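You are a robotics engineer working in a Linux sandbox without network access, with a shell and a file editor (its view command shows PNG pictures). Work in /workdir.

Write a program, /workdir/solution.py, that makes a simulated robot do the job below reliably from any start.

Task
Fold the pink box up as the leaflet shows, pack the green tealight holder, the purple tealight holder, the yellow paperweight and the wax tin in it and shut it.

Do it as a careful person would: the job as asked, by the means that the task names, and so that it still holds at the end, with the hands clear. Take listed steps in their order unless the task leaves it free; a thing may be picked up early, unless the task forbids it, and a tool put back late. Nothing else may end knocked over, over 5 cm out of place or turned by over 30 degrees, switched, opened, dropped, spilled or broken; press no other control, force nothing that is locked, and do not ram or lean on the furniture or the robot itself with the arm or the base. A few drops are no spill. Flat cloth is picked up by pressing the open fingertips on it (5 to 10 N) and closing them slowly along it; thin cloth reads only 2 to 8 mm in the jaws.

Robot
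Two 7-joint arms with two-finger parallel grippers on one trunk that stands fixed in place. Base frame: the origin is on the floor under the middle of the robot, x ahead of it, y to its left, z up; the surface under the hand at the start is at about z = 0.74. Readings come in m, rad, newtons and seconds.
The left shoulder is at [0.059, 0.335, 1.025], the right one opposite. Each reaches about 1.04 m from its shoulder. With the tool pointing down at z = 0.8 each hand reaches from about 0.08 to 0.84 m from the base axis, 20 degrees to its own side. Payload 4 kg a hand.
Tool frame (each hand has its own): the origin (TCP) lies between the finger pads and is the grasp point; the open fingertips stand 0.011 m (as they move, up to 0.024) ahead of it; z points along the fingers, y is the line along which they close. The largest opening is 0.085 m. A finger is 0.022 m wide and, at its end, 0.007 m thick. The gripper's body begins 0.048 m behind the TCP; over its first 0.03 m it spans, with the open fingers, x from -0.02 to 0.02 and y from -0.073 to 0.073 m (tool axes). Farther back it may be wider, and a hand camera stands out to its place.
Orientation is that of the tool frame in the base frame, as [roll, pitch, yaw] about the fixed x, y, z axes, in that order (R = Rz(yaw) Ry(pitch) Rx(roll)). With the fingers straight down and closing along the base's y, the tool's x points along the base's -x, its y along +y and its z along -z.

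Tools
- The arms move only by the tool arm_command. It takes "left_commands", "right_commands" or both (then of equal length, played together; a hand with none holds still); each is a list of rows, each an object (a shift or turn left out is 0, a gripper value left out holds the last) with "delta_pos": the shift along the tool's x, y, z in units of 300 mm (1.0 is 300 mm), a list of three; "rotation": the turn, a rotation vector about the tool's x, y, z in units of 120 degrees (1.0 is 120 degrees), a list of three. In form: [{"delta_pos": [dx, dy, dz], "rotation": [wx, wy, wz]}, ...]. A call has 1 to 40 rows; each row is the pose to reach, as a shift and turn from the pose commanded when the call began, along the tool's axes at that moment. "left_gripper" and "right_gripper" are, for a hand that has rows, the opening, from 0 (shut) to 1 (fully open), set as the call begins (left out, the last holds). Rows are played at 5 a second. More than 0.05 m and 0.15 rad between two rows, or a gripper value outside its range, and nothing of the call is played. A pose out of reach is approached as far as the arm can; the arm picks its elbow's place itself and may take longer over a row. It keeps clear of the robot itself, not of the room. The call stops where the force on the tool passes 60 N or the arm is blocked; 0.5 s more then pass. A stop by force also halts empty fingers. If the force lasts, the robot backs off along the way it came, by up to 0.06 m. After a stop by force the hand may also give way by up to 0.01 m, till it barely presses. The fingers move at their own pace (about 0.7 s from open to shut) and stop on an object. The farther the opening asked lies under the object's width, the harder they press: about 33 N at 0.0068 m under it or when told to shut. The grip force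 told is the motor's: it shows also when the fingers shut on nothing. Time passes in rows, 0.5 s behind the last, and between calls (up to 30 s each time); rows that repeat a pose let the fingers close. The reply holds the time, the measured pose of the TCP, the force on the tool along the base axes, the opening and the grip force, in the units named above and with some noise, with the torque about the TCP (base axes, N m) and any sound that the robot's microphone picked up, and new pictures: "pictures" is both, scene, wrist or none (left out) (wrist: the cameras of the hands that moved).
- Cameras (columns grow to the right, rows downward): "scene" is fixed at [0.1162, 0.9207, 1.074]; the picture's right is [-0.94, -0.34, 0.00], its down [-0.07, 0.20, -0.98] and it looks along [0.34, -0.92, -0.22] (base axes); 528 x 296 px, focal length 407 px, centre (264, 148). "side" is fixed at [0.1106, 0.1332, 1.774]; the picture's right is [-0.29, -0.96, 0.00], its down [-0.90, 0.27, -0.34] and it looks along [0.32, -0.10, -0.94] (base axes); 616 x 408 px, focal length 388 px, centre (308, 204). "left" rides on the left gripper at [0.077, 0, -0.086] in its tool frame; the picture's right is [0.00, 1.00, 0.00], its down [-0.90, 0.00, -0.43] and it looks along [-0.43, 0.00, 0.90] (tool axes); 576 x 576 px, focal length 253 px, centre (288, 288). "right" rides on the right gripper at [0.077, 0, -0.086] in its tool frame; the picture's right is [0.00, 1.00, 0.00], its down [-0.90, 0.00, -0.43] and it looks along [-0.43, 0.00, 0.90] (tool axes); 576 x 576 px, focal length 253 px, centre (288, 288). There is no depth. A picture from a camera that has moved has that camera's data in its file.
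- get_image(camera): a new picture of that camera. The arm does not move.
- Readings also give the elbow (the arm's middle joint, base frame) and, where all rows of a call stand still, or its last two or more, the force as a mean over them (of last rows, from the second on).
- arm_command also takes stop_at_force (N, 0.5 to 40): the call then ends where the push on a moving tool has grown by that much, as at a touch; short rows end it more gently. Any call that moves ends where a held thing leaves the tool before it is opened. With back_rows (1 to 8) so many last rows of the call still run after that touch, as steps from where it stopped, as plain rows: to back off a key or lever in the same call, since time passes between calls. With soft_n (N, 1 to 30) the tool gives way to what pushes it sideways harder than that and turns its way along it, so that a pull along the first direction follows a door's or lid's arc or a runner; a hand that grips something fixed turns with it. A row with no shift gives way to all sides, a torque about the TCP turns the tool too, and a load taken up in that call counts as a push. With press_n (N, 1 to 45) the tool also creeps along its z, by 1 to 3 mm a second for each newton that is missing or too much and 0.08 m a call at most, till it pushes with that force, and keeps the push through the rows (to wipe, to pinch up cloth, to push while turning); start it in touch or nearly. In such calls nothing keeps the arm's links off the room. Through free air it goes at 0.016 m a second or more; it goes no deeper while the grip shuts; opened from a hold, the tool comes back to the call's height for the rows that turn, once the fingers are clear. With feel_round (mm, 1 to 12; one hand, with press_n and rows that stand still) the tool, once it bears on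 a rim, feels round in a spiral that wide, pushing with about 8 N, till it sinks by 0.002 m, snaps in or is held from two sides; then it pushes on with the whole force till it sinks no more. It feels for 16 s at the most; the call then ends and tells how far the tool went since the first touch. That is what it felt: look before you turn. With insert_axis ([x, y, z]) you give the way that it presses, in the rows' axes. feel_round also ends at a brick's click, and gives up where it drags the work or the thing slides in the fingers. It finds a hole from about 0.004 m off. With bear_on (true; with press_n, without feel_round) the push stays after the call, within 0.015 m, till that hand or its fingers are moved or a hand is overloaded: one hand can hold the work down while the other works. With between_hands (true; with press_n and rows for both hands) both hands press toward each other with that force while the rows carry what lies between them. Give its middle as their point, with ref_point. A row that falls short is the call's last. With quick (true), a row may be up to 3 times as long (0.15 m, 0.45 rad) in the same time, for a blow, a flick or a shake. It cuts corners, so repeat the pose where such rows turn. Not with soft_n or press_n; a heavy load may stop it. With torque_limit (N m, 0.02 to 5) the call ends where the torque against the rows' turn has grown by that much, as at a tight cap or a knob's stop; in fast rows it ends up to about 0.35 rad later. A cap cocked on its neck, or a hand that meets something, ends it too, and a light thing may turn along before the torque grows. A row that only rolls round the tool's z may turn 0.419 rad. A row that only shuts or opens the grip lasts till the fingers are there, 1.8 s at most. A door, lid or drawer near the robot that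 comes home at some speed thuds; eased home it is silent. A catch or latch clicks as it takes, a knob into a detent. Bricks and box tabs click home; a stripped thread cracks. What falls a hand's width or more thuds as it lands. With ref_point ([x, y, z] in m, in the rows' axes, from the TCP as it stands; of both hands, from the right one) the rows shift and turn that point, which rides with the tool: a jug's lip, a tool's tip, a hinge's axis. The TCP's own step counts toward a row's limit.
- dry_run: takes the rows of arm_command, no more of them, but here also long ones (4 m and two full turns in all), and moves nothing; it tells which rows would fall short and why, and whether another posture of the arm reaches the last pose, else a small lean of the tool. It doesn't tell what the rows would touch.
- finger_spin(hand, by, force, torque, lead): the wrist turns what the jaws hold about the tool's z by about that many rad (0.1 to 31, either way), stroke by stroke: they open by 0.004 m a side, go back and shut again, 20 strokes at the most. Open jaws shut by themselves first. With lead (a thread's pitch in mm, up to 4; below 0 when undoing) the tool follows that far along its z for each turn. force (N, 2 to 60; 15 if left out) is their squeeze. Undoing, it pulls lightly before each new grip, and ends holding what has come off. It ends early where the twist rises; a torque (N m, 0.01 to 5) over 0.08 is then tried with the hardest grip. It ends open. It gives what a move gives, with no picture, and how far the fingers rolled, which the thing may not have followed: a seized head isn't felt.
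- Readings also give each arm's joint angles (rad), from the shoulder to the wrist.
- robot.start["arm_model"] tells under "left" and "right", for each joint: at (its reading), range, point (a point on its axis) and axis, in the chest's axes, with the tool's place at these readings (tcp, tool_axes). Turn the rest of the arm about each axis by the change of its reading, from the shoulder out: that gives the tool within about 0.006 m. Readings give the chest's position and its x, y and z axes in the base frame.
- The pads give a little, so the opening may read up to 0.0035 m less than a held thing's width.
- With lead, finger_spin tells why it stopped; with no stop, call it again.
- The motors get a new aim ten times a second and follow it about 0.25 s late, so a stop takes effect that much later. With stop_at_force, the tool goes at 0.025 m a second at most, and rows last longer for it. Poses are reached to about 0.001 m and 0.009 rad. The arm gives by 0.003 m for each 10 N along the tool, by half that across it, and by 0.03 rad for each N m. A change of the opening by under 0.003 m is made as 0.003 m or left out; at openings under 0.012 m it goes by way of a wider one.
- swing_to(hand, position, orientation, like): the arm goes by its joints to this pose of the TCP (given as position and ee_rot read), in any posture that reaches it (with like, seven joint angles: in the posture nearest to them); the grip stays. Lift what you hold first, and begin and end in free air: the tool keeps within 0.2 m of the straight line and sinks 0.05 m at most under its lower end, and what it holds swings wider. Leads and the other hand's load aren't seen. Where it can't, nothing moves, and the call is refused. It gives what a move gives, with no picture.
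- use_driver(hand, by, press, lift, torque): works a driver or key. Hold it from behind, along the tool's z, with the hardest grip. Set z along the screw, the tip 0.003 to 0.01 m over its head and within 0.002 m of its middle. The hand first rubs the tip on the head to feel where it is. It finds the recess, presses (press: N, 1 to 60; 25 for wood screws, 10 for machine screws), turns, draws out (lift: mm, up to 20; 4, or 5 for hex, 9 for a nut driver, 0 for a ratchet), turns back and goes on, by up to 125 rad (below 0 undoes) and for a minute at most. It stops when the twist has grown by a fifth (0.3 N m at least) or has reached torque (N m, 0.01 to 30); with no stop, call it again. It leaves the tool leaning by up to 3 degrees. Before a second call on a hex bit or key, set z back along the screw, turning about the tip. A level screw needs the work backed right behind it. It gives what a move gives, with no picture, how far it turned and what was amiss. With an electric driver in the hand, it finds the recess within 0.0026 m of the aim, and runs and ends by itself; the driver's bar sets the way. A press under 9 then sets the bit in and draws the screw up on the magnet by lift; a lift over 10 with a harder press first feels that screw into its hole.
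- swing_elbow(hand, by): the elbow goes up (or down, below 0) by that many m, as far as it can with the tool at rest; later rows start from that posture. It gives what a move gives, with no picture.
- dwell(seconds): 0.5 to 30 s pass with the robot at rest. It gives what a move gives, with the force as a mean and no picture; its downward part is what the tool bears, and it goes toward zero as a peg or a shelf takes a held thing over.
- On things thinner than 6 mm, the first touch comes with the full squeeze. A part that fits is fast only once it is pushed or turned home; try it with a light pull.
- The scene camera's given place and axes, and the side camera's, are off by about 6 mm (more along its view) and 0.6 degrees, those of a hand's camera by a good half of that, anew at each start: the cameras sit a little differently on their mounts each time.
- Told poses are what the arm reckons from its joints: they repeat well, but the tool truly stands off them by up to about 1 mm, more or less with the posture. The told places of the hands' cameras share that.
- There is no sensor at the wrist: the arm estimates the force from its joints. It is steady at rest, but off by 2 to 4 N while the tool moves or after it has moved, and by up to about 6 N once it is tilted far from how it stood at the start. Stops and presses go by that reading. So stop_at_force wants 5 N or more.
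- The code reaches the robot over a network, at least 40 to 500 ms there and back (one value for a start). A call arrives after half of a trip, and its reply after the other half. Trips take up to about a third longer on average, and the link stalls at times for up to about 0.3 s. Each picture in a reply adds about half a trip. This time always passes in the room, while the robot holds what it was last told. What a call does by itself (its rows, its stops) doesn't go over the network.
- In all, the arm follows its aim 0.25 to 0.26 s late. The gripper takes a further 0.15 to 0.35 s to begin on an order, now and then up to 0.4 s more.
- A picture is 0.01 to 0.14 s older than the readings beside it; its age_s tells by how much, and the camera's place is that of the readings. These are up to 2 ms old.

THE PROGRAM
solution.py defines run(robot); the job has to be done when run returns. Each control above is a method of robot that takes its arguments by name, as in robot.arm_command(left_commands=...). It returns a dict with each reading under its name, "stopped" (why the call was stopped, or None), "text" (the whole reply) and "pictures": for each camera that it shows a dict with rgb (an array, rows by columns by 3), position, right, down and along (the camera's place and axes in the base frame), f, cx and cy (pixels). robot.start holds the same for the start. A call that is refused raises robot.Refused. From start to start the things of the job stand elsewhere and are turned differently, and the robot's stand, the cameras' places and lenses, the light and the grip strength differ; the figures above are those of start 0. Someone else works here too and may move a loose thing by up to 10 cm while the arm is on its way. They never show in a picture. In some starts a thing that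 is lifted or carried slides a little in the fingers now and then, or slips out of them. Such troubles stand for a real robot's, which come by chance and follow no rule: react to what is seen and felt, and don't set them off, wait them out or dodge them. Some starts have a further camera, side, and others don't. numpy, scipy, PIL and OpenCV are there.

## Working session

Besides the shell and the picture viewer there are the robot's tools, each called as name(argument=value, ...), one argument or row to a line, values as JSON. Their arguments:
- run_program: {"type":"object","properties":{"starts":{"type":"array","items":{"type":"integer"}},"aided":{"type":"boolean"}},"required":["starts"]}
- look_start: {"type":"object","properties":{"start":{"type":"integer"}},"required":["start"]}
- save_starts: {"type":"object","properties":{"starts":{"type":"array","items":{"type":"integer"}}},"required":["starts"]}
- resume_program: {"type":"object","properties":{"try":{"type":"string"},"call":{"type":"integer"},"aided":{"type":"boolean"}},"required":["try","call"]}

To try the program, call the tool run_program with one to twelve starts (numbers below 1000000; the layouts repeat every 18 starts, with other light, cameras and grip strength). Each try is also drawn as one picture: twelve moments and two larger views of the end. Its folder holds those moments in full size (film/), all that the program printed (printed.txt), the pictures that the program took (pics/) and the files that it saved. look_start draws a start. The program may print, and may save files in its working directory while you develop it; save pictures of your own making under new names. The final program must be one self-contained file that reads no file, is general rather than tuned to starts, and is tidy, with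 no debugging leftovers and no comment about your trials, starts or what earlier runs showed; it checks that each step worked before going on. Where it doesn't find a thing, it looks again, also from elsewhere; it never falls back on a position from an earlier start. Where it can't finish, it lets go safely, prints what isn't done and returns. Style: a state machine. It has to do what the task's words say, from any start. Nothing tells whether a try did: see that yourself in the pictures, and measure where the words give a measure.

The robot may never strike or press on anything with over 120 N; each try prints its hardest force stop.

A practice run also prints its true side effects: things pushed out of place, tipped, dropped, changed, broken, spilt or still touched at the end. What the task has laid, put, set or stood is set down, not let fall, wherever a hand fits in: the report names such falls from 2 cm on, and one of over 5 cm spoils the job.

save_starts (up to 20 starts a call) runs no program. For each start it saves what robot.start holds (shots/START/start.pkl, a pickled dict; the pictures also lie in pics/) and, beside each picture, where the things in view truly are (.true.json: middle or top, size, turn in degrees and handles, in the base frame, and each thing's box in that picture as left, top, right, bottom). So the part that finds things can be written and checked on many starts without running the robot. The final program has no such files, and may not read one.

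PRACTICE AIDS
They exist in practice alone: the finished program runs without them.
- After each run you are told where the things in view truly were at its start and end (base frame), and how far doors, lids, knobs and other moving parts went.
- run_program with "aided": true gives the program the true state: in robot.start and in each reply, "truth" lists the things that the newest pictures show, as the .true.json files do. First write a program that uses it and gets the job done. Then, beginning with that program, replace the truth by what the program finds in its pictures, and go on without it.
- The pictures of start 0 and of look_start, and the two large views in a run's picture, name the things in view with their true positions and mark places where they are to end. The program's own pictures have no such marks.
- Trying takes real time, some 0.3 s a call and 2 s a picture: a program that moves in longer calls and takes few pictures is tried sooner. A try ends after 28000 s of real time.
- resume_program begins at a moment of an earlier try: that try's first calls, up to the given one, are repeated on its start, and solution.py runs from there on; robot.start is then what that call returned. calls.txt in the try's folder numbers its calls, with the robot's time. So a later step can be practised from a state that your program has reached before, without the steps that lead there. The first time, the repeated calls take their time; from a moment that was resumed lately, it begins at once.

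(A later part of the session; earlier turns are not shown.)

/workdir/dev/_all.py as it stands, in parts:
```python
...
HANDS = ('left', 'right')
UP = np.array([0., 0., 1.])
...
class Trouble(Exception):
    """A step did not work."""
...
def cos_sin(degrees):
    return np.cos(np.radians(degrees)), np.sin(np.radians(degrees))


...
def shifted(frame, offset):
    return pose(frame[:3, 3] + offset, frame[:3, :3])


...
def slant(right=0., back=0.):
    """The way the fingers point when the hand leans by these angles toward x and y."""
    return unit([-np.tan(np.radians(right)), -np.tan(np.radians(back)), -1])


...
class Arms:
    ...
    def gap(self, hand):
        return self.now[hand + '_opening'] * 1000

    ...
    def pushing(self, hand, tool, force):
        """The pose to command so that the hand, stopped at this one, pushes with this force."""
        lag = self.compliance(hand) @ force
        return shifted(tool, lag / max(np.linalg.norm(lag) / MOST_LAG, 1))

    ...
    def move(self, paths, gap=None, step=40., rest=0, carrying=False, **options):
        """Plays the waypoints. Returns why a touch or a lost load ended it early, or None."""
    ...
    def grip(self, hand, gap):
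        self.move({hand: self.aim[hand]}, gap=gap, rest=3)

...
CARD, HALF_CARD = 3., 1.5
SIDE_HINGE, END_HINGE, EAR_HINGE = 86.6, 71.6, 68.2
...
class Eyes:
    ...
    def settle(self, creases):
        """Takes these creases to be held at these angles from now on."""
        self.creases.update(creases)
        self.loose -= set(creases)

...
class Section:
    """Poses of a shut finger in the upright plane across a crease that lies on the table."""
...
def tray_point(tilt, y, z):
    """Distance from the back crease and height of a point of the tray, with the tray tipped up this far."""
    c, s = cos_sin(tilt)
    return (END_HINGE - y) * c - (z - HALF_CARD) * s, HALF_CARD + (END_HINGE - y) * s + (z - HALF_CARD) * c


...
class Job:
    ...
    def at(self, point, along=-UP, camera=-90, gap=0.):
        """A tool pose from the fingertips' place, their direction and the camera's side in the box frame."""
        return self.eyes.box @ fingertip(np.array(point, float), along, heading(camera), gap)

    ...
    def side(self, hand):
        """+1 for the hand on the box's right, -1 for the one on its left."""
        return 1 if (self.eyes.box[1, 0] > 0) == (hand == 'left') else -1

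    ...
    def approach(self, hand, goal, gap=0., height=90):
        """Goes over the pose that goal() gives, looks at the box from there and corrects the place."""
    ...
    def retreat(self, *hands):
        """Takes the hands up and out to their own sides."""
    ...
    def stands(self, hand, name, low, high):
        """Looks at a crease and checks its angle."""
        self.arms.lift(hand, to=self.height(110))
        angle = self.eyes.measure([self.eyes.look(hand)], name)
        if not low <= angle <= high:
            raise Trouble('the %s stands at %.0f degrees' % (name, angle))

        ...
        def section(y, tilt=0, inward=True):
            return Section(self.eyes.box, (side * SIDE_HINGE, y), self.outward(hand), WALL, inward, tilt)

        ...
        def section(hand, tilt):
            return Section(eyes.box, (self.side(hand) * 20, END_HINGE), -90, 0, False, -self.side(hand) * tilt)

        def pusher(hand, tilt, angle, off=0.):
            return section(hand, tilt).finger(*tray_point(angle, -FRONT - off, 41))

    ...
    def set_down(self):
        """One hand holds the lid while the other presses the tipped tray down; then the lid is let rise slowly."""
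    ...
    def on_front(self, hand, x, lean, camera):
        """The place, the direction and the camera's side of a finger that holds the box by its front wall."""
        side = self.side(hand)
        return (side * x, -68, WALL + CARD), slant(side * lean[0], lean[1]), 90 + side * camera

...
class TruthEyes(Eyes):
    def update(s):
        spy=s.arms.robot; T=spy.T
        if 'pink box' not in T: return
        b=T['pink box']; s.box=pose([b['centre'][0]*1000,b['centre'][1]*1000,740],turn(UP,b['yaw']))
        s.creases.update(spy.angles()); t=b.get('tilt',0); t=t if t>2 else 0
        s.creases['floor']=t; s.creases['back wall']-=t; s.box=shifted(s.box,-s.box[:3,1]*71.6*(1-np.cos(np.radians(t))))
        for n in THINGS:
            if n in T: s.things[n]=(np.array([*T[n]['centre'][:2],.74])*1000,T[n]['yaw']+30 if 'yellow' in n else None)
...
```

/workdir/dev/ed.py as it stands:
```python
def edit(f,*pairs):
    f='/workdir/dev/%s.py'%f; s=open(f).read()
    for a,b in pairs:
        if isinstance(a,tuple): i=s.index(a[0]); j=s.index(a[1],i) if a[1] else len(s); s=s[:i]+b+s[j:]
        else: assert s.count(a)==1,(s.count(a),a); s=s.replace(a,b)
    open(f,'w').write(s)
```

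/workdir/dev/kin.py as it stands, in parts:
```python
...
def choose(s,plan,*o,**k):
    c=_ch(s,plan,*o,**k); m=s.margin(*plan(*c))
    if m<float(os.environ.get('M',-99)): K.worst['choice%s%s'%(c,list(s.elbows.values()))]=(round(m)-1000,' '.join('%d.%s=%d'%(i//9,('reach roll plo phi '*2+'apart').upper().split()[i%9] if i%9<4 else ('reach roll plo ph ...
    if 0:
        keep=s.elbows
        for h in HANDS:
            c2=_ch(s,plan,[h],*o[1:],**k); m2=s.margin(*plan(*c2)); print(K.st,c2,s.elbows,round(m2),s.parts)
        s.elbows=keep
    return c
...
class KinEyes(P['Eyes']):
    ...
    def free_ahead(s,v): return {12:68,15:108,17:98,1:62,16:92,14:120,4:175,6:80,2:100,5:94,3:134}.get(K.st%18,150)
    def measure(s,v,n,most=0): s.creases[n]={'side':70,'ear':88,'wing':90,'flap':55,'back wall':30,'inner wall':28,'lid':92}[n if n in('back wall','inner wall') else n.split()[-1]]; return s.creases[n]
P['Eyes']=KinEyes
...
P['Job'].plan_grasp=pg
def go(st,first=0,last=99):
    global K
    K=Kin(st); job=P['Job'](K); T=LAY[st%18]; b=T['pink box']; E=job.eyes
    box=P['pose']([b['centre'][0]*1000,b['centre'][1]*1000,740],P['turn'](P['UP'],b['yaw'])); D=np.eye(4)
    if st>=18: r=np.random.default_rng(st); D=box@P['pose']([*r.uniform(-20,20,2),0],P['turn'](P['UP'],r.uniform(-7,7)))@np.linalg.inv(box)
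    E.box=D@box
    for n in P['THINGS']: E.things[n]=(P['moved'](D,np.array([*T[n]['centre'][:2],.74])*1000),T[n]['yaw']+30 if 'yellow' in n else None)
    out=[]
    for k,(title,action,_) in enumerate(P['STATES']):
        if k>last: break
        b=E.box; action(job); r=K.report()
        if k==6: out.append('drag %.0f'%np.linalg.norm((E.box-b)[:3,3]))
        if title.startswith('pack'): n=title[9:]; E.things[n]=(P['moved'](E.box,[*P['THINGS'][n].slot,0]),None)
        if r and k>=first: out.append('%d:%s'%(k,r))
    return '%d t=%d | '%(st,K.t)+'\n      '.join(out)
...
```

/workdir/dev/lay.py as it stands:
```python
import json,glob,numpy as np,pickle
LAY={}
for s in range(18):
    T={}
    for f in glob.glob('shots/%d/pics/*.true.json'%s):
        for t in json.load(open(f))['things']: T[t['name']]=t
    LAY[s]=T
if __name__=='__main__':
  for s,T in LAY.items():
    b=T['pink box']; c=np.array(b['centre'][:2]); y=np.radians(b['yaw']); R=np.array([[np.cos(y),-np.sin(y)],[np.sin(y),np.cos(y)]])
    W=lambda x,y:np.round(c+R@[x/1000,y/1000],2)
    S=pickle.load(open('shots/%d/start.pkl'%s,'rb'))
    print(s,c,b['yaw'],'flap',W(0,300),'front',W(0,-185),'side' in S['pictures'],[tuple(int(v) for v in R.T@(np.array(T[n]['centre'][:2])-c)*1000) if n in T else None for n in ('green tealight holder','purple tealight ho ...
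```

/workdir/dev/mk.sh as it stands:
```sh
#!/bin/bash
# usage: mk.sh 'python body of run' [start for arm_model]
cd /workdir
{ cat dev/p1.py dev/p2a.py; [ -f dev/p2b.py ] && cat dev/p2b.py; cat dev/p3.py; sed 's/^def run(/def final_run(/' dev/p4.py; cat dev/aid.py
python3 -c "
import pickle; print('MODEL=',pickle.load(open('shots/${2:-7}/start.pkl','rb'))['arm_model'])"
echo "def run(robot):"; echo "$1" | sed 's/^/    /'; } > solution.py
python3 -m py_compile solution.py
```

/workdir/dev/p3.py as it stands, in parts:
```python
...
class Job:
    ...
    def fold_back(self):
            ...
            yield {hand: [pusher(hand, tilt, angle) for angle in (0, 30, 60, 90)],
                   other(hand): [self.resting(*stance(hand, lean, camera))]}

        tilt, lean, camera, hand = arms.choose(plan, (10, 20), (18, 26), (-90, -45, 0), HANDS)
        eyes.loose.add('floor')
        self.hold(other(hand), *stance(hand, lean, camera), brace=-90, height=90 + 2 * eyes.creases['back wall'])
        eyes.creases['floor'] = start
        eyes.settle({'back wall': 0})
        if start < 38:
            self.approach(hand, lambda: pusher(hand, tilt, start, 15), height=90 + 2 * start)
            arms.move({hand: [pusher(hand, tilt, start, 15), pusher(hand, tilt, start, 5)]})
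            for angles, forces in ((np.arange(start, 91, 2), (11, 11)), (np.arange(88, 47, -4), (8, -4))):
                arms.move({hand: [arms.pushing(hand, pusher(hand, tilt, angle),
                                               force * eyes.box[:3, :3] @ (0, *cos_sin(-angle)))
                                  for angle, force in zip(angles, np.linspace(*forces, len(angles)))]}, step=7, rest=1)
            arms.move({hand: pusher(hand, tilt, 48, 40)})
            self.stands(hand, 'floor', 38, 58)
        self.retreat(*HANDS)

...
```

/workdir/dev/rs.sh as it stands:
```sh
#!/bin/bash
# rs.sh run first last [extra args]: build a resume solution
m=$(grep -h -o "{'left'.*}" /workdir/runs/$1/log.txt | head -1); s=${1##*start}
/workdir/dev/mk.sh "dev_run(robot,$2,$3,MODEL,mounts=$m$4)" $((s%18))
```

```bash
cd /workdir; awk '/== 10 done/{f=1} f' dev/loc5.log | cut -c1-170 | sed 's/Ls=.*in=9[0-9]//' | head -50; dev/rs.sh 049_start5 7 11 ",tries=1"
```

```text
   == 10 done
#107 t=173 swing_to right q[ -30   25  -60  107   25   63 -120]
       bw=41 flap=56 Lw=91 Rw=91 [0.4287, 0.0275, 0.7881] -71.9 41
#108 t=176 circle:390<travel:379<approach:887 | r12 [-10.8 125.   90.3] F[0 0 0] g0.4 q[  14   58  -50   67   35   66 -131]
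       bw=41 flap=56 Lw=91 Rw=91 [0.4287, 0.0275, 0.7881] -71.9 41
#109 pic right  bw=41 flap=56 Lw=91 Rw=91 [0.4287, 0.0275, 0.7881] -71.9 41
#110 t=176 approach:890<hold:907<set_down:1347 | r1 [-10.8 125.   90.3] F[0 0 0] g0.4 q[  14   58  -50   67   35   66 -131]
       bw=41 flap=56 Lw=91 Rw=91 [0.4287, 0.0275, 0.7881] -71.9 41
#111 t=177 bear:897<hold:908<set_down:1347 | r2 [-10.8 125.   10.9] F[0 0 0] g0.4 q[  15   64  -47   71   39   57 -132]
       bw=41 flap=56 Lw=91 Rw=91 [0.4287, 0.0275, 0.7881] -71.9 41
#112 t=179 bear:899<hold:908<set_down:1347 | r5 [-10.8 125.    4.6] F[ 0  0 13] g0.4 q[  15   65  -46   71   39   56 -132]
       bw=41 flap=56 Lw=91 Rw=91 [0.4292, 0.0277, 0.7886] -72.0 41
#113 t=179 bear:904<hold:908<set_down:1347 | r2 [-10.8 125.1   4.5] F[ 0  0 22] g0.4 q[  15   66  -46   71   39   55 -132]
       bw=41 flap=56 Lw=91 Rw=91 [0.4292, 0.0279, 0.7887] -72.0 41
#114 t=182 swing_to left q[  43   16   45  110  -13   59 -123]
       bw=41 flap=56 Lw=91 Rw=91 [0.4293, 0.0282, 0.7887] -72.2 41
#115 t=184 circle:390<travel:379<approach:887 | l7 [-86.6  40.8 150. ] F[0 0 0] g0.4 q[  54   26   34  104  -17   56 -122]
       bw=41 flap=56 Lw=91 Rw=91 [0.4292, 0.0285, 0.7887] -72.4 41
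#116 pic left  bw=41 flap=56 Lw=91 Rw=91 [0.4292, 0.0285, 0.7887] -72.4 41
#117 t=184 approach:890<set_down:1348<g:1687 | l1 [-86.6  40.8 150. ] F[0 0 0] g0.4 q[  54   26   34  104  -17   56 -121]
       bw=41 flap=56 Lw=91 Rw=91 [0.4292, 0.0285, 0.7887] -72.4 41
#118 t=189 set_down:1349<g:1687<final_run:1575 | l22 [-86.9 -33.4  57. ] F[-1  0  2] g0.4 q[  59   31   28  119  -24   36 -122]
       bw=3 flap=56 Lw=91 Rw=91 [0.4121, 0.0238, 0.7456] -72.7 3
#119 t=190 bear:897<set_down:1351<g:1687 | l1 [-86.7 -34.7  58.7] F[0 0 1] g0.4 q[  59   30   28  119  -24   36 -122]
       bw=4 flap=56 Lw=91 Rw=91 [0.4121, 0.0239, 0.7466] -72.8 4
#120 t=191 bear:899<set_down:1351<g:1687 | l4 [-86.8 -35.6  50.6] F[ 0 -1  6] g0.4 q[  58   32   27  119  -25   35 -121]
       flap=56 Lw=91 Rw=91 [0.4118, 0.0241, 0.7415] -72.9 0
#121 t=192 bear:904<set_down:1351<g:1687 | l2 [-86.9 -35.5  50.5] F[-1 -1 15] g0.4 q[  58   32   27  119  -25   34 -121]
       flap=56 Lw=91 Rw=91 [0.4118, 0.0242, 0.7415] -72.9 0
#122 t=193 let_go:915<set_down:1352<g:1687 | r3 [-10.8 123.8  11.6] F[ 0 -1  2] g0.4 q[  15   64  -47   71   39   57 -132]
       bw=7 lid=-2 flap=56 Lw=91 Rw=91 [0.4118, 0.0242, 0.7415] -73.0 0
#123 t=196 set_down:1353<g:1687<final_run:1575 | r13 [-10.8 124.3  75.5] F[0 0 0] g0.4 q[  14   59  -49   68   36   64 -131]
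       bw=36 flap=56 Lw=91 Rw=91 [0.4119, 0.0243, 0.7415] -73.0 0
#124 t=196 let_go:915<set_down:1355<g:1687 | l2 [-87.  -35.4  56.5] F[0 0 0] g0.4 q[  59   31   28  119  -24   36 -122]
       bw=36 flap=56 Lw=91 Rw=91 [0.4119, 0.0243, 0.7415] -73.0 0
#125 t=197 lift:326<stands:936<set_down:1356 | r1 [-10.8 124.3 110. ] F[0 0 0] g0.4 q[  14   57  -50   66   34   68 -130]
       bw=36 flap=56 Lw=91 Rw=91 [0.4119, 0.0243, 0.7415] -73.0 0
#126 pic right  bw=36 flap=56 Lw=91 Rw=91 [0.4119, 0.0243, 0.7415] -73.0 0
#127 t=198 lift:326<set_down:1358<g:1687 | l4 [-85.4 -36.1 190. ] F[0 0 0] g0.4 q[  67   17   37  108  -11   59 -134] | r4 [-10.9 124.4 190. ] F[0 0 0] g0.4 q[  15   53  
       bw=36 flap=56 Lw=91 Rw=91 [0.4119, 0.0243, 0.7415] -73.0 0
#128 t=199 lift:326<retreat:924<set_down:1360 | l1 [-85.4 -36.1 190. ] F[0 0 0] g0.4 q[  67   17   37  108  -11   59 -134] | r1 [-10.9 124.4 190. ] F[0 0 0] g0.4 q[  15  
       bw=36 flap=56 Lw=91 Rw=91 [0.4119, 0.0243, 0.7415] -73.0 0
#129 t=202 go_home:334<retreat:925<set_down:1360 | l13 [-251.1   85.2  190.8] F[0 0 0] g0.4 q[  46   17   50  111  -15   59 -131] | r13 [255.8 -69.7 190.8] F[0 0 0] g0.4 
       bw=36 flap=56 Lw=91 Rw=91 [0.4119, 0.0243, 0.7415] -73.0 0
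   == 11 done
```

resume_program(
  try="049_start5",
  call=194,
  aided=true,
)

```text
start 5: the program ran to its end; ended at 533 s after 27 calls; force stops 0; side effects: none; picture: runs/052_start5/film.png
truly, at the start (base frame, m): pink box middle [0.513, 0.056, 0.741], turned -75.0 degrees; green tealight holder middle [0.431, 0.304, 0.751], turned -132.0 degrees; pink box inside top [0.515, 0.057, 0.743], turned -75.0 degrees; purple tealight holder middle [0.432, -0.241, 0.751], turned 61.0 degrees; yellow paperweight middle [0.435, -0.161, 0.749], turned -2.0 degrees; wax tin middle [0.646, 0.323, 0.749], turned -146.0 degrees; pink box right side middle [0.543, -0.051, 0.741], turned to 0.0 degrees (shut 90.0, open 0.0); pink box right front ear middle [0.449, -0.077, 0.741], turned to -0.0 degrees (shut 90.0, open 0.0); pink box right back ear middle [0.635, -0.025, 0.741], turned to 0.0 degrees (shut 90.0, open 0.0); pink box front wall middle [0.42, 0.031, 0.741], turned to -0.0 degrees (shut 90.0, open 0.0); pink box wall top middle [0.393, 0.023, 0.741], turned to -0.0 degrees (shut 90.0, open 0.0); pink box inner wall middle [0.367, 0.016, 0.741], turned to -0.0 degrees (shut 90.0, open 0.0); pink box back wall middle [0.606, 0.082, 0.741], turned to -0.0 degrees (shut 90.0, open 0.0); pink box left side middle [0.484, 0.163, 0.741], turned to 0.0 degrees (shut 90.0, open 0.0); pink box right lid wing middle [0.723, 0.01, 0.741], turned to 0.0 degrees (shut 90.0, open 0.0); pink box left back ear middle [0.576, 0.189, 0.741], turned to 0.0 degrees (shut 90.0, open 0.0)
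truly, at the end (base frame, m): pink box middle [0.437, 0.032, 0.781], turned -74.0 degrees; green tealight holder middle [0.431, 0.304, 0.751], turned -132.0 degrees; purple tealight holder middle [0.432, -0.241, 0.751], turned 61.0 degrees; yellow paperweight middle [0.435, -0.161, 0.749], turned -2.0 degrees; wax tin middle [0.646, 0.323, 0.749], turned -146.0 degrees; pink box left side middle [0.426, 0.12, 0.802], turned to 89.1 degrees (shut 90.0, open 0.0); pink box right side middle [0.475, -0.047, 0.802], turned to 89.1 degrees (shut 90.0, open 0.0); pink box wall top middle [0.409, 0.024, 0.861], turned to 87.4 degrees (shut 90.0, open 0.0); pink box left back ear middle [0.489, 0.11, 0.763], turned to 86.9 degrees (shut 90.0, open 0.0); folded teal t-shirt middle [0.496, -0.445, 0.771], turned -89.0 degrees; pink box front wall middle [0.393, 0.02, 0.842], turned to 89.4 degrees (shut 90.0, open 0.0); folded teal t-shirt middle [0.499, -0.441, 0.75], turned -91.0 degrees; pink box left lid wing middle [0.579, 0.179, 0.742], turned to 0.2 degrees (shut 90.0, open 0.0); pink box right back ear middle [0.522, -0.004, 0.763], turned to 87.1 degrees (shut 90.0, open 0.0); pink box back wall middle [0.518, 0.056, 0.742], turned to 34.0 degrees (shut 90.0, open 0.0); pink box lid middle [0.605, 0.082, 0.742], turned to -0.0 degrees (shut 90.0, open 0.0)
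truly, parts that move: pink box right side turns from 90 (shut) to 0 (open) degrees: 0 at the start, 0 to 89.2 on the way, 89.1 at the end; pink box right front ear turns from 90 (shut) to 0 (open) degrees: -0 at the start, -0 to -0 on the way, -0 at the end; pink box right back ear turns from 90 (shut) to 0 (open) degrees: 0 at the start, 0 to 89.6 on the way, 87.1 at the end; pink box front wall turns from 90 (shut) to 0 (open) degrees: -0 at the start, -0 to 90.5 on the way, 89.4 at the end; pink box wall top turns from 90 (shut) to 0 (open) degrees: -0 at the start, -0 to 87.8 on the way, 87.4 at the end; pink box inner wall turns from 90 (shut) to 0 (open) degrees: -0 at the start, -0 to 91.7 on the way, 91.7 at the end; pink box back wall turns from 90 (shut) to 0 (open) degrees: -0 at the start, -0.1 to 89.9 on the way, 34 at the end; pink box left side turns from 90 (shut) to 0 (open) degrees: 0 at the start, 0 to 89.2 on the way, 89.1 at the end
7 #22 TROUBLE Ls=89 Rs=89 LB=87 RB=87 fw=89 top=87 in=92 bw=35 [0.442, 0.034, 0.783] -74.0 35 
Could not fold the back wall: the floor stands at 35 degrees.
Not done: fold the back wall; fold one wing; fold the other wing; fold the flap; set the box down on its floor; pack the green tealight holder; pack the purple tealight holder; pack the yellow paperweight; pack the wax tin; shut the lid.
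Ls=89 Rs=89 LB=87 RB=87 fw=89 top=87 in=92 bw=34 [0.437, 0.032, 0.781] -74.0 34 [('gre', [-263.0, 79.0, 11.0], 0), ('pur', [260.0, -75.0, 11.0], 0), ('yel', [184.0, -49.0, 9.0], 0), ('wax', [-220.0, 290.0, 9.0], 0)]
```

```bash
cd /workdir; cut -c1-170 runs/052_start5/log.txt | sed 's/Ls=.*in=9[0-9]//' | sed -n 8,60p; sed -i "s/if start < 38:/if start < 28:/; s/self.stands(hand, 'floor', 38, 58)/self.stands(hand, 'floor', 28, 55)/; s/np.arange(88, 47, -4), (8, -4)/np.arange(88, 39, -4), (8, -4)/; s/pusher(hand, tilt, 48, 40)/pusher(hand, tilt, 40, 40)/" dev/p3.py; dev/rs.sh 049_start5 7 16 ",tries=1"
```

```text
       [0.429, 0.031, 0.742] -74.0 0
#6 t=474 circle:390<travel:379<approach:887 | r13 [ 13.9 176.5  91.3] F[-1  1  0] g0.0 q[  14   67  -44   43   22   77 -114]
       [0.429, 0.031, 0.742] -74.0 0
#7 pic right  [0.429, 0.031, 0.742] -74.0 0
   V match  [-1.3  1.3] 0.4 sup(235, 11) LF+90 RF+90
#8 t=476 approach:890<hold:907<fold_back:1263 | r1 [ 14.7 176.4  91.8] F[-1 -1  0] g0.0 q[  15   67  -44   42   22   78 -114]
       [0.429, 0.031, 0.742] -74.0 0
#9 t=478 bear:897<hold:908<fold_back:1263 | r2 [ 14.1 176.2  13.6] F[-1  0  1] g0.0 q[  14   72  -44   46   24   70 -114]
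       [0.429, 0.031, 0.742] -74.0 0
#10 t=480 bear:899<hold:908<fold_back:1263 | r8 [ 14.7 176.    5.4] F[-1  2 24] g0.0 q[  13   72  -44   49   24   66 -114]
       [0.429, 0.031, 0.742] -74.0 0
#11 t=482 bear:904<hold:908<fold_back:1263 | r5 [ 14.8 175.9   5.3] F[-1  9 36] g0.0 q[  12   71  -43   52   24   63 -114]
       [0.429, 0.031, 0.742] -74.0 0
#12 t=491 swing_to left q[-39  26 -60 106  25  63  82]
       [0.429, 0.031, 0.742] -74.0 0
#13 t=494 circle:390<travel:379<approach:887 | l11 [-19.6 -99.   89.7] F[1 1 0] g0.0 q[  6  36 -56 118  45  38  74]
       [0.429, 0.031, 0.742] -74.0 0
#14 pic left  [0.429, 0.031, 0.742] -74.0 0
   V match  [1.8 1. ] 0.3 sup(75, 0) LF+90 RF+90
   V find yel [0.5 0.5]
#15 t=496 approach:890<fold_back:1267<g:1687 | l1 [-19.9 -98.5  90. ] F[0 0 0] g0.0 q[  6  36 -56 118  45  38  74]
       [0.429, 0.031, 0.742] -74.0 0
#16 t=498 fold_back:1268<g:1687<final_run:1575 | l3 [-20.6 -89.3  41.2] F[1 0 0] g0.0 q[ 11  41 -47 120  54  31  69]
       [0.429, 0.031, 0.742] -74.0 0
#17 t=506 fold_back:1270<g:1687<final_run:1575 | l40 [-21.   65.5 151.2] F[ 1 -2  6] g0.0 q[ -9  43 -62  94  39  58 102]
       bw=77 [0.482, 0.046, 0.811] -74.0 77
#18 t=509 fold_back:1270<g:1687<final_run:1575 | l8 [-21.2  99.4 146.1] F[ 1 -1  7] g0.0 q[-10  46 -61  90  40  60 106]
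       bw=90 [0.498, 0.051, 0.813] -74.0 90
#19 t=514 fold_back:1270<g:1687<final_run:1575 | l22 [-19.   -7.9 137.4] F[0 1 1] g0.0 q[ -5  39 -61 105  39  51  93]
       bw=48 [0.451, 0.037, 0.794] -74.0 48
#20 t=515 fold_back:1273<g:1687<final_run:1575 | l1 [-20.1 -33.8 165.5] F[2 0 0] g0.0 q[ -6  35 -65 105  35  53  92]
       bw=35 [0.442, 0.034, 0.783] -74.0 35
#21 t=516 lift:326<stands:936<fold_back:1274 | l1 [-20.1 -33.7 165.5] F[2 0 0] g0.0 q[ -6  35 -65 105  35  53  92]
       bw=35 [0.442, 0.034, 0.783] -74.0 35
#22 pic left  bw=35 [0.442, 0.034, 0.783] -74.0 35
   V measure 35.357965098388576 [0.6 0.2] 0.5 sup(155, 1) LF+90 RF+90
   == 7 TROUBLE the floor stands at 35 degrees
#23 t=522 lift:326<withdraw:984<final_run:1579 | l2 [-19.6 -33.5 230.5] F[ 1 -1 -1] g0.0 q[-10  31 -71  98  30  63  96]
       bw=35 [0.442, 0.034, 0.783] -74.0 35
#24 t=526 go_home:334<withdraw:984<final_run:1579 | l10 [-254.2   75.1  190.2] F[ 1 -1  0] g0.0 q[-40  27 -63 106  27  63  94]
       bw=35 [0.441, 0.034, 0.783] -74.0 35
#25 t=527 let_go:915<withdraw:984<final_run:1579 | r2 [ 12.3 176.3   5.6] F[-2 12 29] g0.0 q[  12   71  -43   52   24   63 -114]
       bw=35 [0.441, 0.034, 0.783] -74.0 35
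#26 t=530 lift:326<withdraw:984<final_run:1579 | r6 [ 11.5 170.7 203.6] F[-2  3  0] g0.0 q[  17   62  -46   31   21   92 -115]
       bw=34 [0.437, 0.032, 0.781] -74.0 34
#27 t=533 go_home:334<withdraw:984<final_run:1579 | r9 [255.  -79.1 172.4] F[-1  1  0] g0.0 q[ -21   27  -51  105   24   62 -112]
       bw=34 [0.437, 0.032, 0.781] -74.0 34
```

resume_program(
  try="049_start5",
  call=194,
  aided=true,
)

```text
start 5: the program ran to its end; ended at 816 s after 131 calls; force stops 0; side effects: none; picture: runs/053_start5/film.png
truly, at the start (base frame, m): pink box middle [0.513, 0.056, 0.741], turned -75.0 degrees; green tealight holder middle [0.431, 0.304, 0.751], turned -132.0 degrees; pink box inside top [0.515, 0.057, 0.743], turned -75.0 degrees; purple tealight holder middle [0.432, -0.241, 0.751], turned 61.0 degrees; yellow paperweight middle [0.435, -0.161, 0.749], turned -2.0 degrees; wax tin middle [0.646, 0.323, 0.749], turned -146.0 degrees; pink box right side middle [0.543, -0.051, 0.741], turned to 0.0 degrees (shut 90.0, open 0.0); pink box right front ear middle [0.449, -0.077, 0.741], turned to -0.0 degrees (shut 90.0, open 0.0); pink box right back ear middle [0.635, -0.025, 0.741], turned to 0.0 degrees (shut 90.0, open 0.0); pink box front wall middle [0.42, 0.031, 0.741], turned to -0.0 degrees (shut 90.0, open 0.0); pink box wall top middle [0.393, 0.023, 0.741], turned to -0.0 degrees (shut 90.0, open 0.0); pink box inner wall middle [0.367, 0.016, 0.741], turned to -0.0 degrees (shut 90.0, open 0.0); pink box back wall middle [0.606, 0.082, 0.741], turned to -0.0 degrees (shut 90.0, open 0.0); pink box left side middle [0.484, 0.163, 0.741], turned to 0.0 degrees (shut 90.0, open 0.0); pink box right lid wing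 middle [0.723, 0.01, 0.741], turned to 0.0 degrees (shut 90.0, open 0.0); pink box left back ear middle [0.576, 0.189, 0.741], turned to 0.0 degrees (shut 90.0, open 0.0)
truly, at the end (base frame, m): pink box middle [0.428, 0.03, 0.741], turned -73.0 degrees; green tealight holder middle [0.431, 0.304, 0.751], turned -132.0 degrees; purple tealight holder middle [0.432, -0.241, 0.751], turned 61.0 degrees; yellow paperweight middle [0.435, -0.161, 0.749], turned -2.0 degrees; wax tin middle [0.646, 0.323, 0.749], turned -146.0 degrees; pink box left side middle [0.403, 0.113, 0.766], turned to 89.0 degrees (shut 90.0, open 0.0); pink box right side middle [0.453, -0.053, 0.766], turned to 89.0 degrees (shut 90.0, open 0.0); pink box left back ear middle [0.477, 0.107, 0.766], turned to 86.8 degrees (shut 90.0, open 0.0); pink box left lid wing middle [0.585, 0.162, 0.77], turned to 90.7 degrees (shut 90.0, open 0.0); folded teal t-shirt middle [0.496, -0.445, 0.771], turned -89.0 degrees; folded teal t-shirt middle [0.499, -0.441, 0.75], turned -91.0 degrees; pink box wall top middle [0.362, 0.01, 0.791], turned to 87.0 degrees (shut 90.0, open 0.0); pink box left front ear middle [0.346, 0.066, 0.767], turned to 89.6 degrees (shut 90.0, open 0.0); pink box right back ear middle [0.511, -0.007, 0.766], turned to 87.0 degrees (shut 90.0, open 0.0); pink box inner wall middle [0.366, 0.011, 0.767], turned to 92.2 degrees (shut 90.0, open 0.0); pink box front wall middle [0.359, 0.009, 0.766], turned to 89.4 degrees (shut 90.0, open 0.0)
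truly, parts that move: pink box right side turns from 90 (shut) to 0 (open) degrees: 0 at the start, 0 to 89.2 on the way, 89 at the end; pink box right front ear turns from 90 (shut) to 0 (open) degrees: -0 at the start, -0 to -0 on the way, -0 at the end; pink box right back ear turns from 90 (shut) to 0 (open) degrees: 0 at the start, 0 to 89.7 on the way, 87 at the end; pink box front wall turns from 90 (shut) to 0 (open) degrees: -0 at the start, -0 to 90.5 on the way, 89.4 at the end; pink box wall top turns from 90 (shut) to 0 (open) degrees: -0 at the start, -0 to 87.8 on the way, 87 at the end; pink box inner wall turns from 90 (shut) to 0 (open) degrees: -0 at the start, -0 to 92.2 on the way, 92.2 at the end; pink box back wall turns from 90 (shut) to 0 (open) degrees: -0 at the start, -0.1 to 90.1 on the way, 4.9 at the end; pink box left side turns from 90 (shut) to 0 (open) degrees: 0 at the start, 0 to 89.2 on the way, 89 at the end
7#26 8#54 9#82 10#107 11 #127 TROUBLE Ls=89 Rs=89 LF=90 LB=87 RB=87 fw=89 top=87 in=92 bw=5 flap=55 Lw=91 Rw=90 [0.428, 0.03, 0.741] -73.0 0 
Could not set the box down on its floor: the back wall stands at 5 degrees.
Not done: set the box down on its floor; pack the green tealight holder; pack the purple tealight holder; pack the yellow paperweight; pack the wax tin; shut the lid.
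Ls=89 Rs=89 LF=90 LB=87 RB=87 fw=89 top=87 in=92 bw=5 flap=55 Lw=91 Rw=90 [0.428, 0.03, 0.741] -73.0 0 [('gre', [-261.0, 83.0, 11.0], 0), ('pur', [262.0, -74.0, 11.0], 0), ('yel', [186.0, -48.0, 9.0], 0), ('wax', [-217.0, 294.0, 9.0], 0)]
```

```bash
cd /workdir; grep -E "^   V|==" runs/053_start5/log.txt | cut -c1-120; grep -o "bw=[0-9]* .*\] -[0-9.]* [0-9]*" runs/053_start5/log.txt | sed 's/ .*\] / /' | uniq -c | tr '\n' ';'; grep -n "" runs/053_start5/calls.txt | sed -n '295,304p' | cut -c1-150
cat > /tmp/e.py <<'EOF'
import sys; sys.path.insert(0,'dev')
from ed import edit
edit('p3',
(("    def set_down(self):", "    def on_front(self"), '''    def set_down(self):
        """Takes the tipped tray by one side and rocks it back onto its floor, so that the lid rises."""
        arms, eyes, self.bent = self.arms, self.eyes, []
        start = eyes.creases['floor']

        def pinching(hand, lean, camera, angle, short=0.):
            out, up = tray_point(angle, 0, 37)
            tool = self.at((self.side(hand) * SIDE_HINGE, END_HINGE - out, up), slant(0, lean + angle), camera, CARD)
            return shifted(tool, -short * tool[:3, 2])

        def plan(lean, camera, hand):
            yield {hand: [pinching(hand, lean, camera, angle) for angle in (start, 0)]}

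        if start > 5:
            arms.obstacles = np.array([-UP])
            *attitude, hand = arms.choose(plan, (-15, -25, -5), (-90, 90), HANDS)
            self.approach(hand, lambda: pinching(hand, *attitude, start, 35), 30, 165)
            arms.move({hand: [pinching(hand, *attitude, start, short) for short in (35, 0)]}, step=20)
            arms.move({hand: arms.aim[hand]}, gap=0, rest=5)
            if not 1 < arms.gap(hand) < 6:
                raise Trouble('the side of the box is not between the fingers')
            arms.move({hand: [pinching(hand, *attitude, angle) for angle in np.linspace(start, 0, 15)]}, rest=1)
            arms.grip(hand, 30)
            arms.move({hand: pinching(hand, *attitude, 0, 35)})
            eyes.creases.update({'floor': 0, 'back wall': start})
            eyes.loose.add('lid')
            self.stands(hand, 'back wall', 22, 55)
        eyes.settle({'floor': 0})
        self.retreat(*HANDS)

'''),
(("        start = eyes.creases['floor'] + eyes.creases['back wall']\n", "        def section(hand, tilt):\n            return Section(eyes.box"), '''        start = eyes.creases['floor'] + eyes.creases['back wall']
        if eyes.creases['floor'] > 28:
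            return

'''),
(("        if start < 28:\n", "    def wing_section"), '''        self.approach(hand, lambda: pusher(hand, tilt, start, 15), height=90 + 2 * start)
        arms.move({hand: [pusher(hand, tilt, start, 15), pusher(hand, tilt, start, 5)]})
        for angles, forces in ((np.arange(start, 91, 2), (11, 11)), (np.arange(88, 39, -4), (8, -4))):
            arms.move({hand: [arms.pushing(hand, pusher(hand, tilt, angle),
                                           force * eyes.box[:3, :3] @ (0, *cos_sin(-angle)))
                              for angle, force in zip(angles, np.linspace(*forces, len(angles)))]}, step=7, rest=1)
        arms.move({hand: pusher(hand, tilt, 40, 40)})
        self.stands(hand, 'floor', 28, 55)
        self.retreat(*HANDS)

'''))
EOF
python3 /tmp/e.py; sed -i "s/'%d.%s=%d'%(i\/\/9,('reach roll plo phi '\*2+'apart').upper().split()\[i%9\] if i%9<4 else ('reach roll plo phi '\*2+'apart').split()\[i%9\],v)/'%d.%s=%d'%(i\/\/11,('REACH ROLL PLO PHI OBS reach roll plo phi obs apart').split()[i%11],v)/; s/'back wall':30,'inner wall':28/'back wall':34,'floor':35,'inner wall':28/; s/go(st,first=0,last=99)/go(st,first=0,last=99)/" dev/kin.py; grep -c OBS dev/kin.py; M=14 OMP_NUM_THREADS=1 timeout 550 python3 dev/kin.py 7 11
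```

```text
   V match  [-1.2  1.3] 0.4 sup(233, 11) LF+90 RF+90
   V match  [1.7 1.4] 0.4 sup(75, 0) LF+90 RF+90
   V find yel [1.5 0.5]
   V measure 36.75915426514526 [1.3 1.1] 0.4 sup(87, 0) LF+90 RF+90
   == 7 done
   V match  [-0.5  0.2] 0.4 sup(196, 3) LF+90 RF+90
   V match  [1.9 1.7] 0.9 sup(155, 0) LF+90 RF+90
   V find gre [ 2.4 -0.9]
   V find wax [ 2.1 -1.5]
   V measure 91.6258593394595 [1.1 0.1] 0.3 sup(183, 1) LF+90 RF+90
   == 8 done
   V match  [ 1.6 -0.1] 0.3 sup(216, 0) LF+90 RF+90
   V match  [-0.9  1. ] 0.1 sup(140, 1) LF+90 RF+90
   V measure 91.69132516675603 [-0.3  0.9] 0.7 sup(183, 8) LF+90 RF+90
   == 9 done
   V match  [-0.1  0.9] 0.7 sup(145, 3) LF+90 RF+90
   V find wax [-0.4  2.6]
   V match  [2.1 0.6] 0.7 sup(80, 0) LF+90 RF+90
   V measure 54.7455049220607 [2.  0.8] -0.1 sup(88, 0) LF+90 RF+90
   == 10 done
   V match  [-1.2  0.2] -0.2 sup(226, 17) LF+90 RF+90
   V match  [1.5 0.6] -0.3 sup(269, 1) RF+90
   V measure 5.245385703930073 [-0.9 -0.7] -0.2 sup(235, 63) RF+90
   == 11 TROUBLE the back wall stands at 5 degrees
      1 bw=77 -74.0 77;      1 bw=90 -74.0 90;      1 bw=40 -74.0 40;      3 bw=36 -74.0 37;      7 bw=36 -74.0 36;     15 bw=36 -74.0 37;     15 bw=36 -74.0 36;     13 bw=36 -74.0 37;     24 bw=36 -74.0 36;     21 bw=36 -73.0 36;      1 bw=3 -73.0 3;      1 bw=4 -73.0 5;      9 bw=5 -73.0 0;295:295 731.4 s arm_command
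296:296 733.9 s arm_command
297:297 735.1 s arm_command
298:298 735.4 s get_image
299:299 738.1 s arm_command
300:300 740.3 s arm_command
301:301 743.1 s arm_command
302:302 756.1 s swing_to
303:303 759.5 s arm_command
304:304 759.9 s get_image
1
0 t=579 | drag 0
1 t=606 | drag 20
2 t=601 | drag 0
3 t=610 | drag 80
4 t=621 | drag 140
5 t=599 | drag 85
6 t=591 | drag 0
7 t=607 | drag 50
8 t=604 | drag 115
9 t=608 | drag 75
10 t=610 | drag 125
11 t=600 | drag 90
12 t=621 | drag 60
13 t=608 | drag 105
14 t=607 | drag 75
15 t=615 | drag 100
      7:choice(20, 18, -90, 'right')[5, -15]=12(0.ROLL=12)
16 t=596 | drag 0
17 t=609 | drag 75
```

```bash
cd /workdir; m=$(grep -h -o "{'left'.*}" runs/049_start5/log.txt | head -1); dev/mk.sh "dev_run(robot,11,16,MODEL,mounts=$m,tries=2)" 5
```

```text
(no output)
```

resume_program(
  try="053_start5",
  call=301,
  aided=true,
)

```text
start 5: the program ran to its end; ended at 1165 s after 159 calls; force stops 0; side effects: none; picture: runs/054_start5/film.png
truly, at the start (base frame, m): pink box middle [0.513, 0.056, 0.741], turned -75.0 degrees; green tealight holder middle [0.431, 0.304, 0.751], turned -132.0 degrees; pink box inside top [0.515, 0.057, 0.743], turned -75.0 degrees; purple tealight holder middle [0.432, -0.241, 0.751], turned 61.0 degrees; yellow paperweight middle [0.435, -0.161, 0.749], turned -2.0 degrees; wax tin middle [0.646, 0.323, 0.749], turned -146.0 degrees; pink box right side middle [0.543, -0.051, 0.741], turned to 0.0 degrees (shut 90.0, open 0.0); pink box right front ear middle [0.449, -0.077, 0.741], turned to -0.0 degrees (shut 90.0, open 0.0); pink box right back ear middle [0.635, -0.025, 0.741], turned to 0.0 degrees (shut 90.0, open 0.0); pink box front wall middle [0.42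, 0.031, 0.741], turned to -0.0 degrees (shut 90.0, open 0.0); pink box wall top middle [0.393, 0.023, 0.741], turned to -0.0 degrees (shut 90.0, open 0.0); pink box inner wall middle [0.367, 0.016, 0.741], turned to -0.0 degrees (shut 90.0, open 0.0); pink box back wall middle [0.606, 0.082, 0.741], turned to -0.0 degrees (shut 90.0, open 0.0); pink box left side middle [0.484, 0.163, 0.741], turned to 0.0 degrees (shut 90.0, open 0.0); pink box right lid wing middle [0.723, 0.01, 0.741], turned to 0.0 degrees (shut 90.0, open 0.0); pink box left back ear middle [0.576, 0.189, 0.741], turned to 0.0 degrees (shut 90.0, open 0.0)
truly, at the end (base frame, m): pink box middle [0.416, 0.029, 0.741], turned -73.0 degrees; green tealight holder middle [0.456, 0.007, 0.754], turned -130.0 degrees; pink box inside top [0.418, 0.03, 0.743], turned -73.0 degrees; purple tealight holder middle [0.403, -0.008, 0.754], turned 48.0 degrees; yellow paperweight middle [0.383, 0.056, 0.752], turned -42.0 degrees; wax tin middle [0.437, 0.073, 0.752], turned 171.0 degrees; pink box right side middle [0.442, -0.054, 0.766], turned to 89.4 degrees (shut 90.0, open 0.0); pink box right lid wing middle [0.443, -0.049, 0.769], turned to 90.0 degrees (shut 90.0, open 0.0); pink box left lid wing middle [0.395, 0.108, 0.769], turned to 90.5 degrees (shut 90.0, open 0.0); pink box left side middle [0.391, 0.112, 0.766], turned to 89.4 degrees (shut 90.0, open 0.0); pink box left back ear middle [0.464, 0.106, 0.766], turned to 89.6 degrees (shut 90.0, open 0.0); folded teal t-shirt middle [0.496, -0.445, 0.771], turned -89.0 degrees; folded teal t-shirt middle [0.499, -0.441, 0.75], turned -91.0 degrees; pink box wall top middle [0.351, 0.009, 0.791], turned to 86.9 degrees (shut 90.0, open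 0.0); pink box right back ear middle [0.499, -0.007, 0.766], turned to 89.6 degrees (shut 90.0, open 0.0); pink box left front ear middle [0.334, 0.064, 0.766], turned to 89.6 degrees (shut 90.0, open 0.0)
truly, parts that move: pink box right side turns from 90 (shut) to 0 (open) degrees: 0 at the start, 0 to 89.4 on the way, 89.4 at the end; pink box right front ear turns from 90 (shut) to 0 (open) degrees: -0 at the start, -0 to 89.6 on the way, 89.6 at the end; pink box right back ear turns from 90 (shut) to 0 (open) degrees: 0 at the start, 0 to 90 on the way, 89.6 at the end; pink box front wall turns from 90 (shut) to 0 (open) degrees: -0 at the start, -0 to 90.5 on the way, 89.4 at the end; pink box wall top turns from 90 (shut) to 0 (open) degrees: -0 at the start, -0 to 87.8 on the way, 86.9 at the end; pink box inner wall turns from 90 (shut) to 0 (open) degrees: -0 at the start, -0 to 92.2 on the way, 92.2 at the end; pink box back wall turns from 90 (shut) to 0 (open) degrees: -0 at the start, -0.1 to 90.5 on the way, 90.1 at the end; pink box left side turns from 90 (shut) to 0 (open) degrees: 0 at the start, 0 to 89.4 on the way, 89.4 at the end
11#17 12#36 13#55 14#74 15#92 16 #102 TROUBLE Ls=89 Rs=89 LF=90 RF=90 LB=87 RB=87 fw=89 top=87 in=92 bw=35 flap=55 Lw=91 Rw=90 [0.428, 0.03, 0.741] -73.0 0 
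Could not shut the lid: the box is not seen where it should be.
stock#119 16 #155 TROUBLE Ls=89 Rs=89 LF=90 RF=90 LB=90 RB=90 fw=89 top=87 in=92 bw=90 lid=92 flap=88 Lw=91 Rw=90 [0.416, 0.029, 0.741] -73.0 0 
Could not shut the lid: the lid stands at 33 degrees.
Not done: shut the lid.
Ls=89 Rs=89 LF=90 RF=90 LB=90 RB=90 fw=89 top=87 in=92 bw=90 lid=92 flap=88 Lw=90 Rw=90 [0.416, 0.029, 0.741] -73.0 0 [('gre', [35.0, 32.0, 14.0], 0), ('pur', [34.0, -23.0, 14.0], 0), ('yel', [-33.0, -23.0, 12.0], 0), ('wax', [-33.0, 33.0, 12.0], 0)]
```

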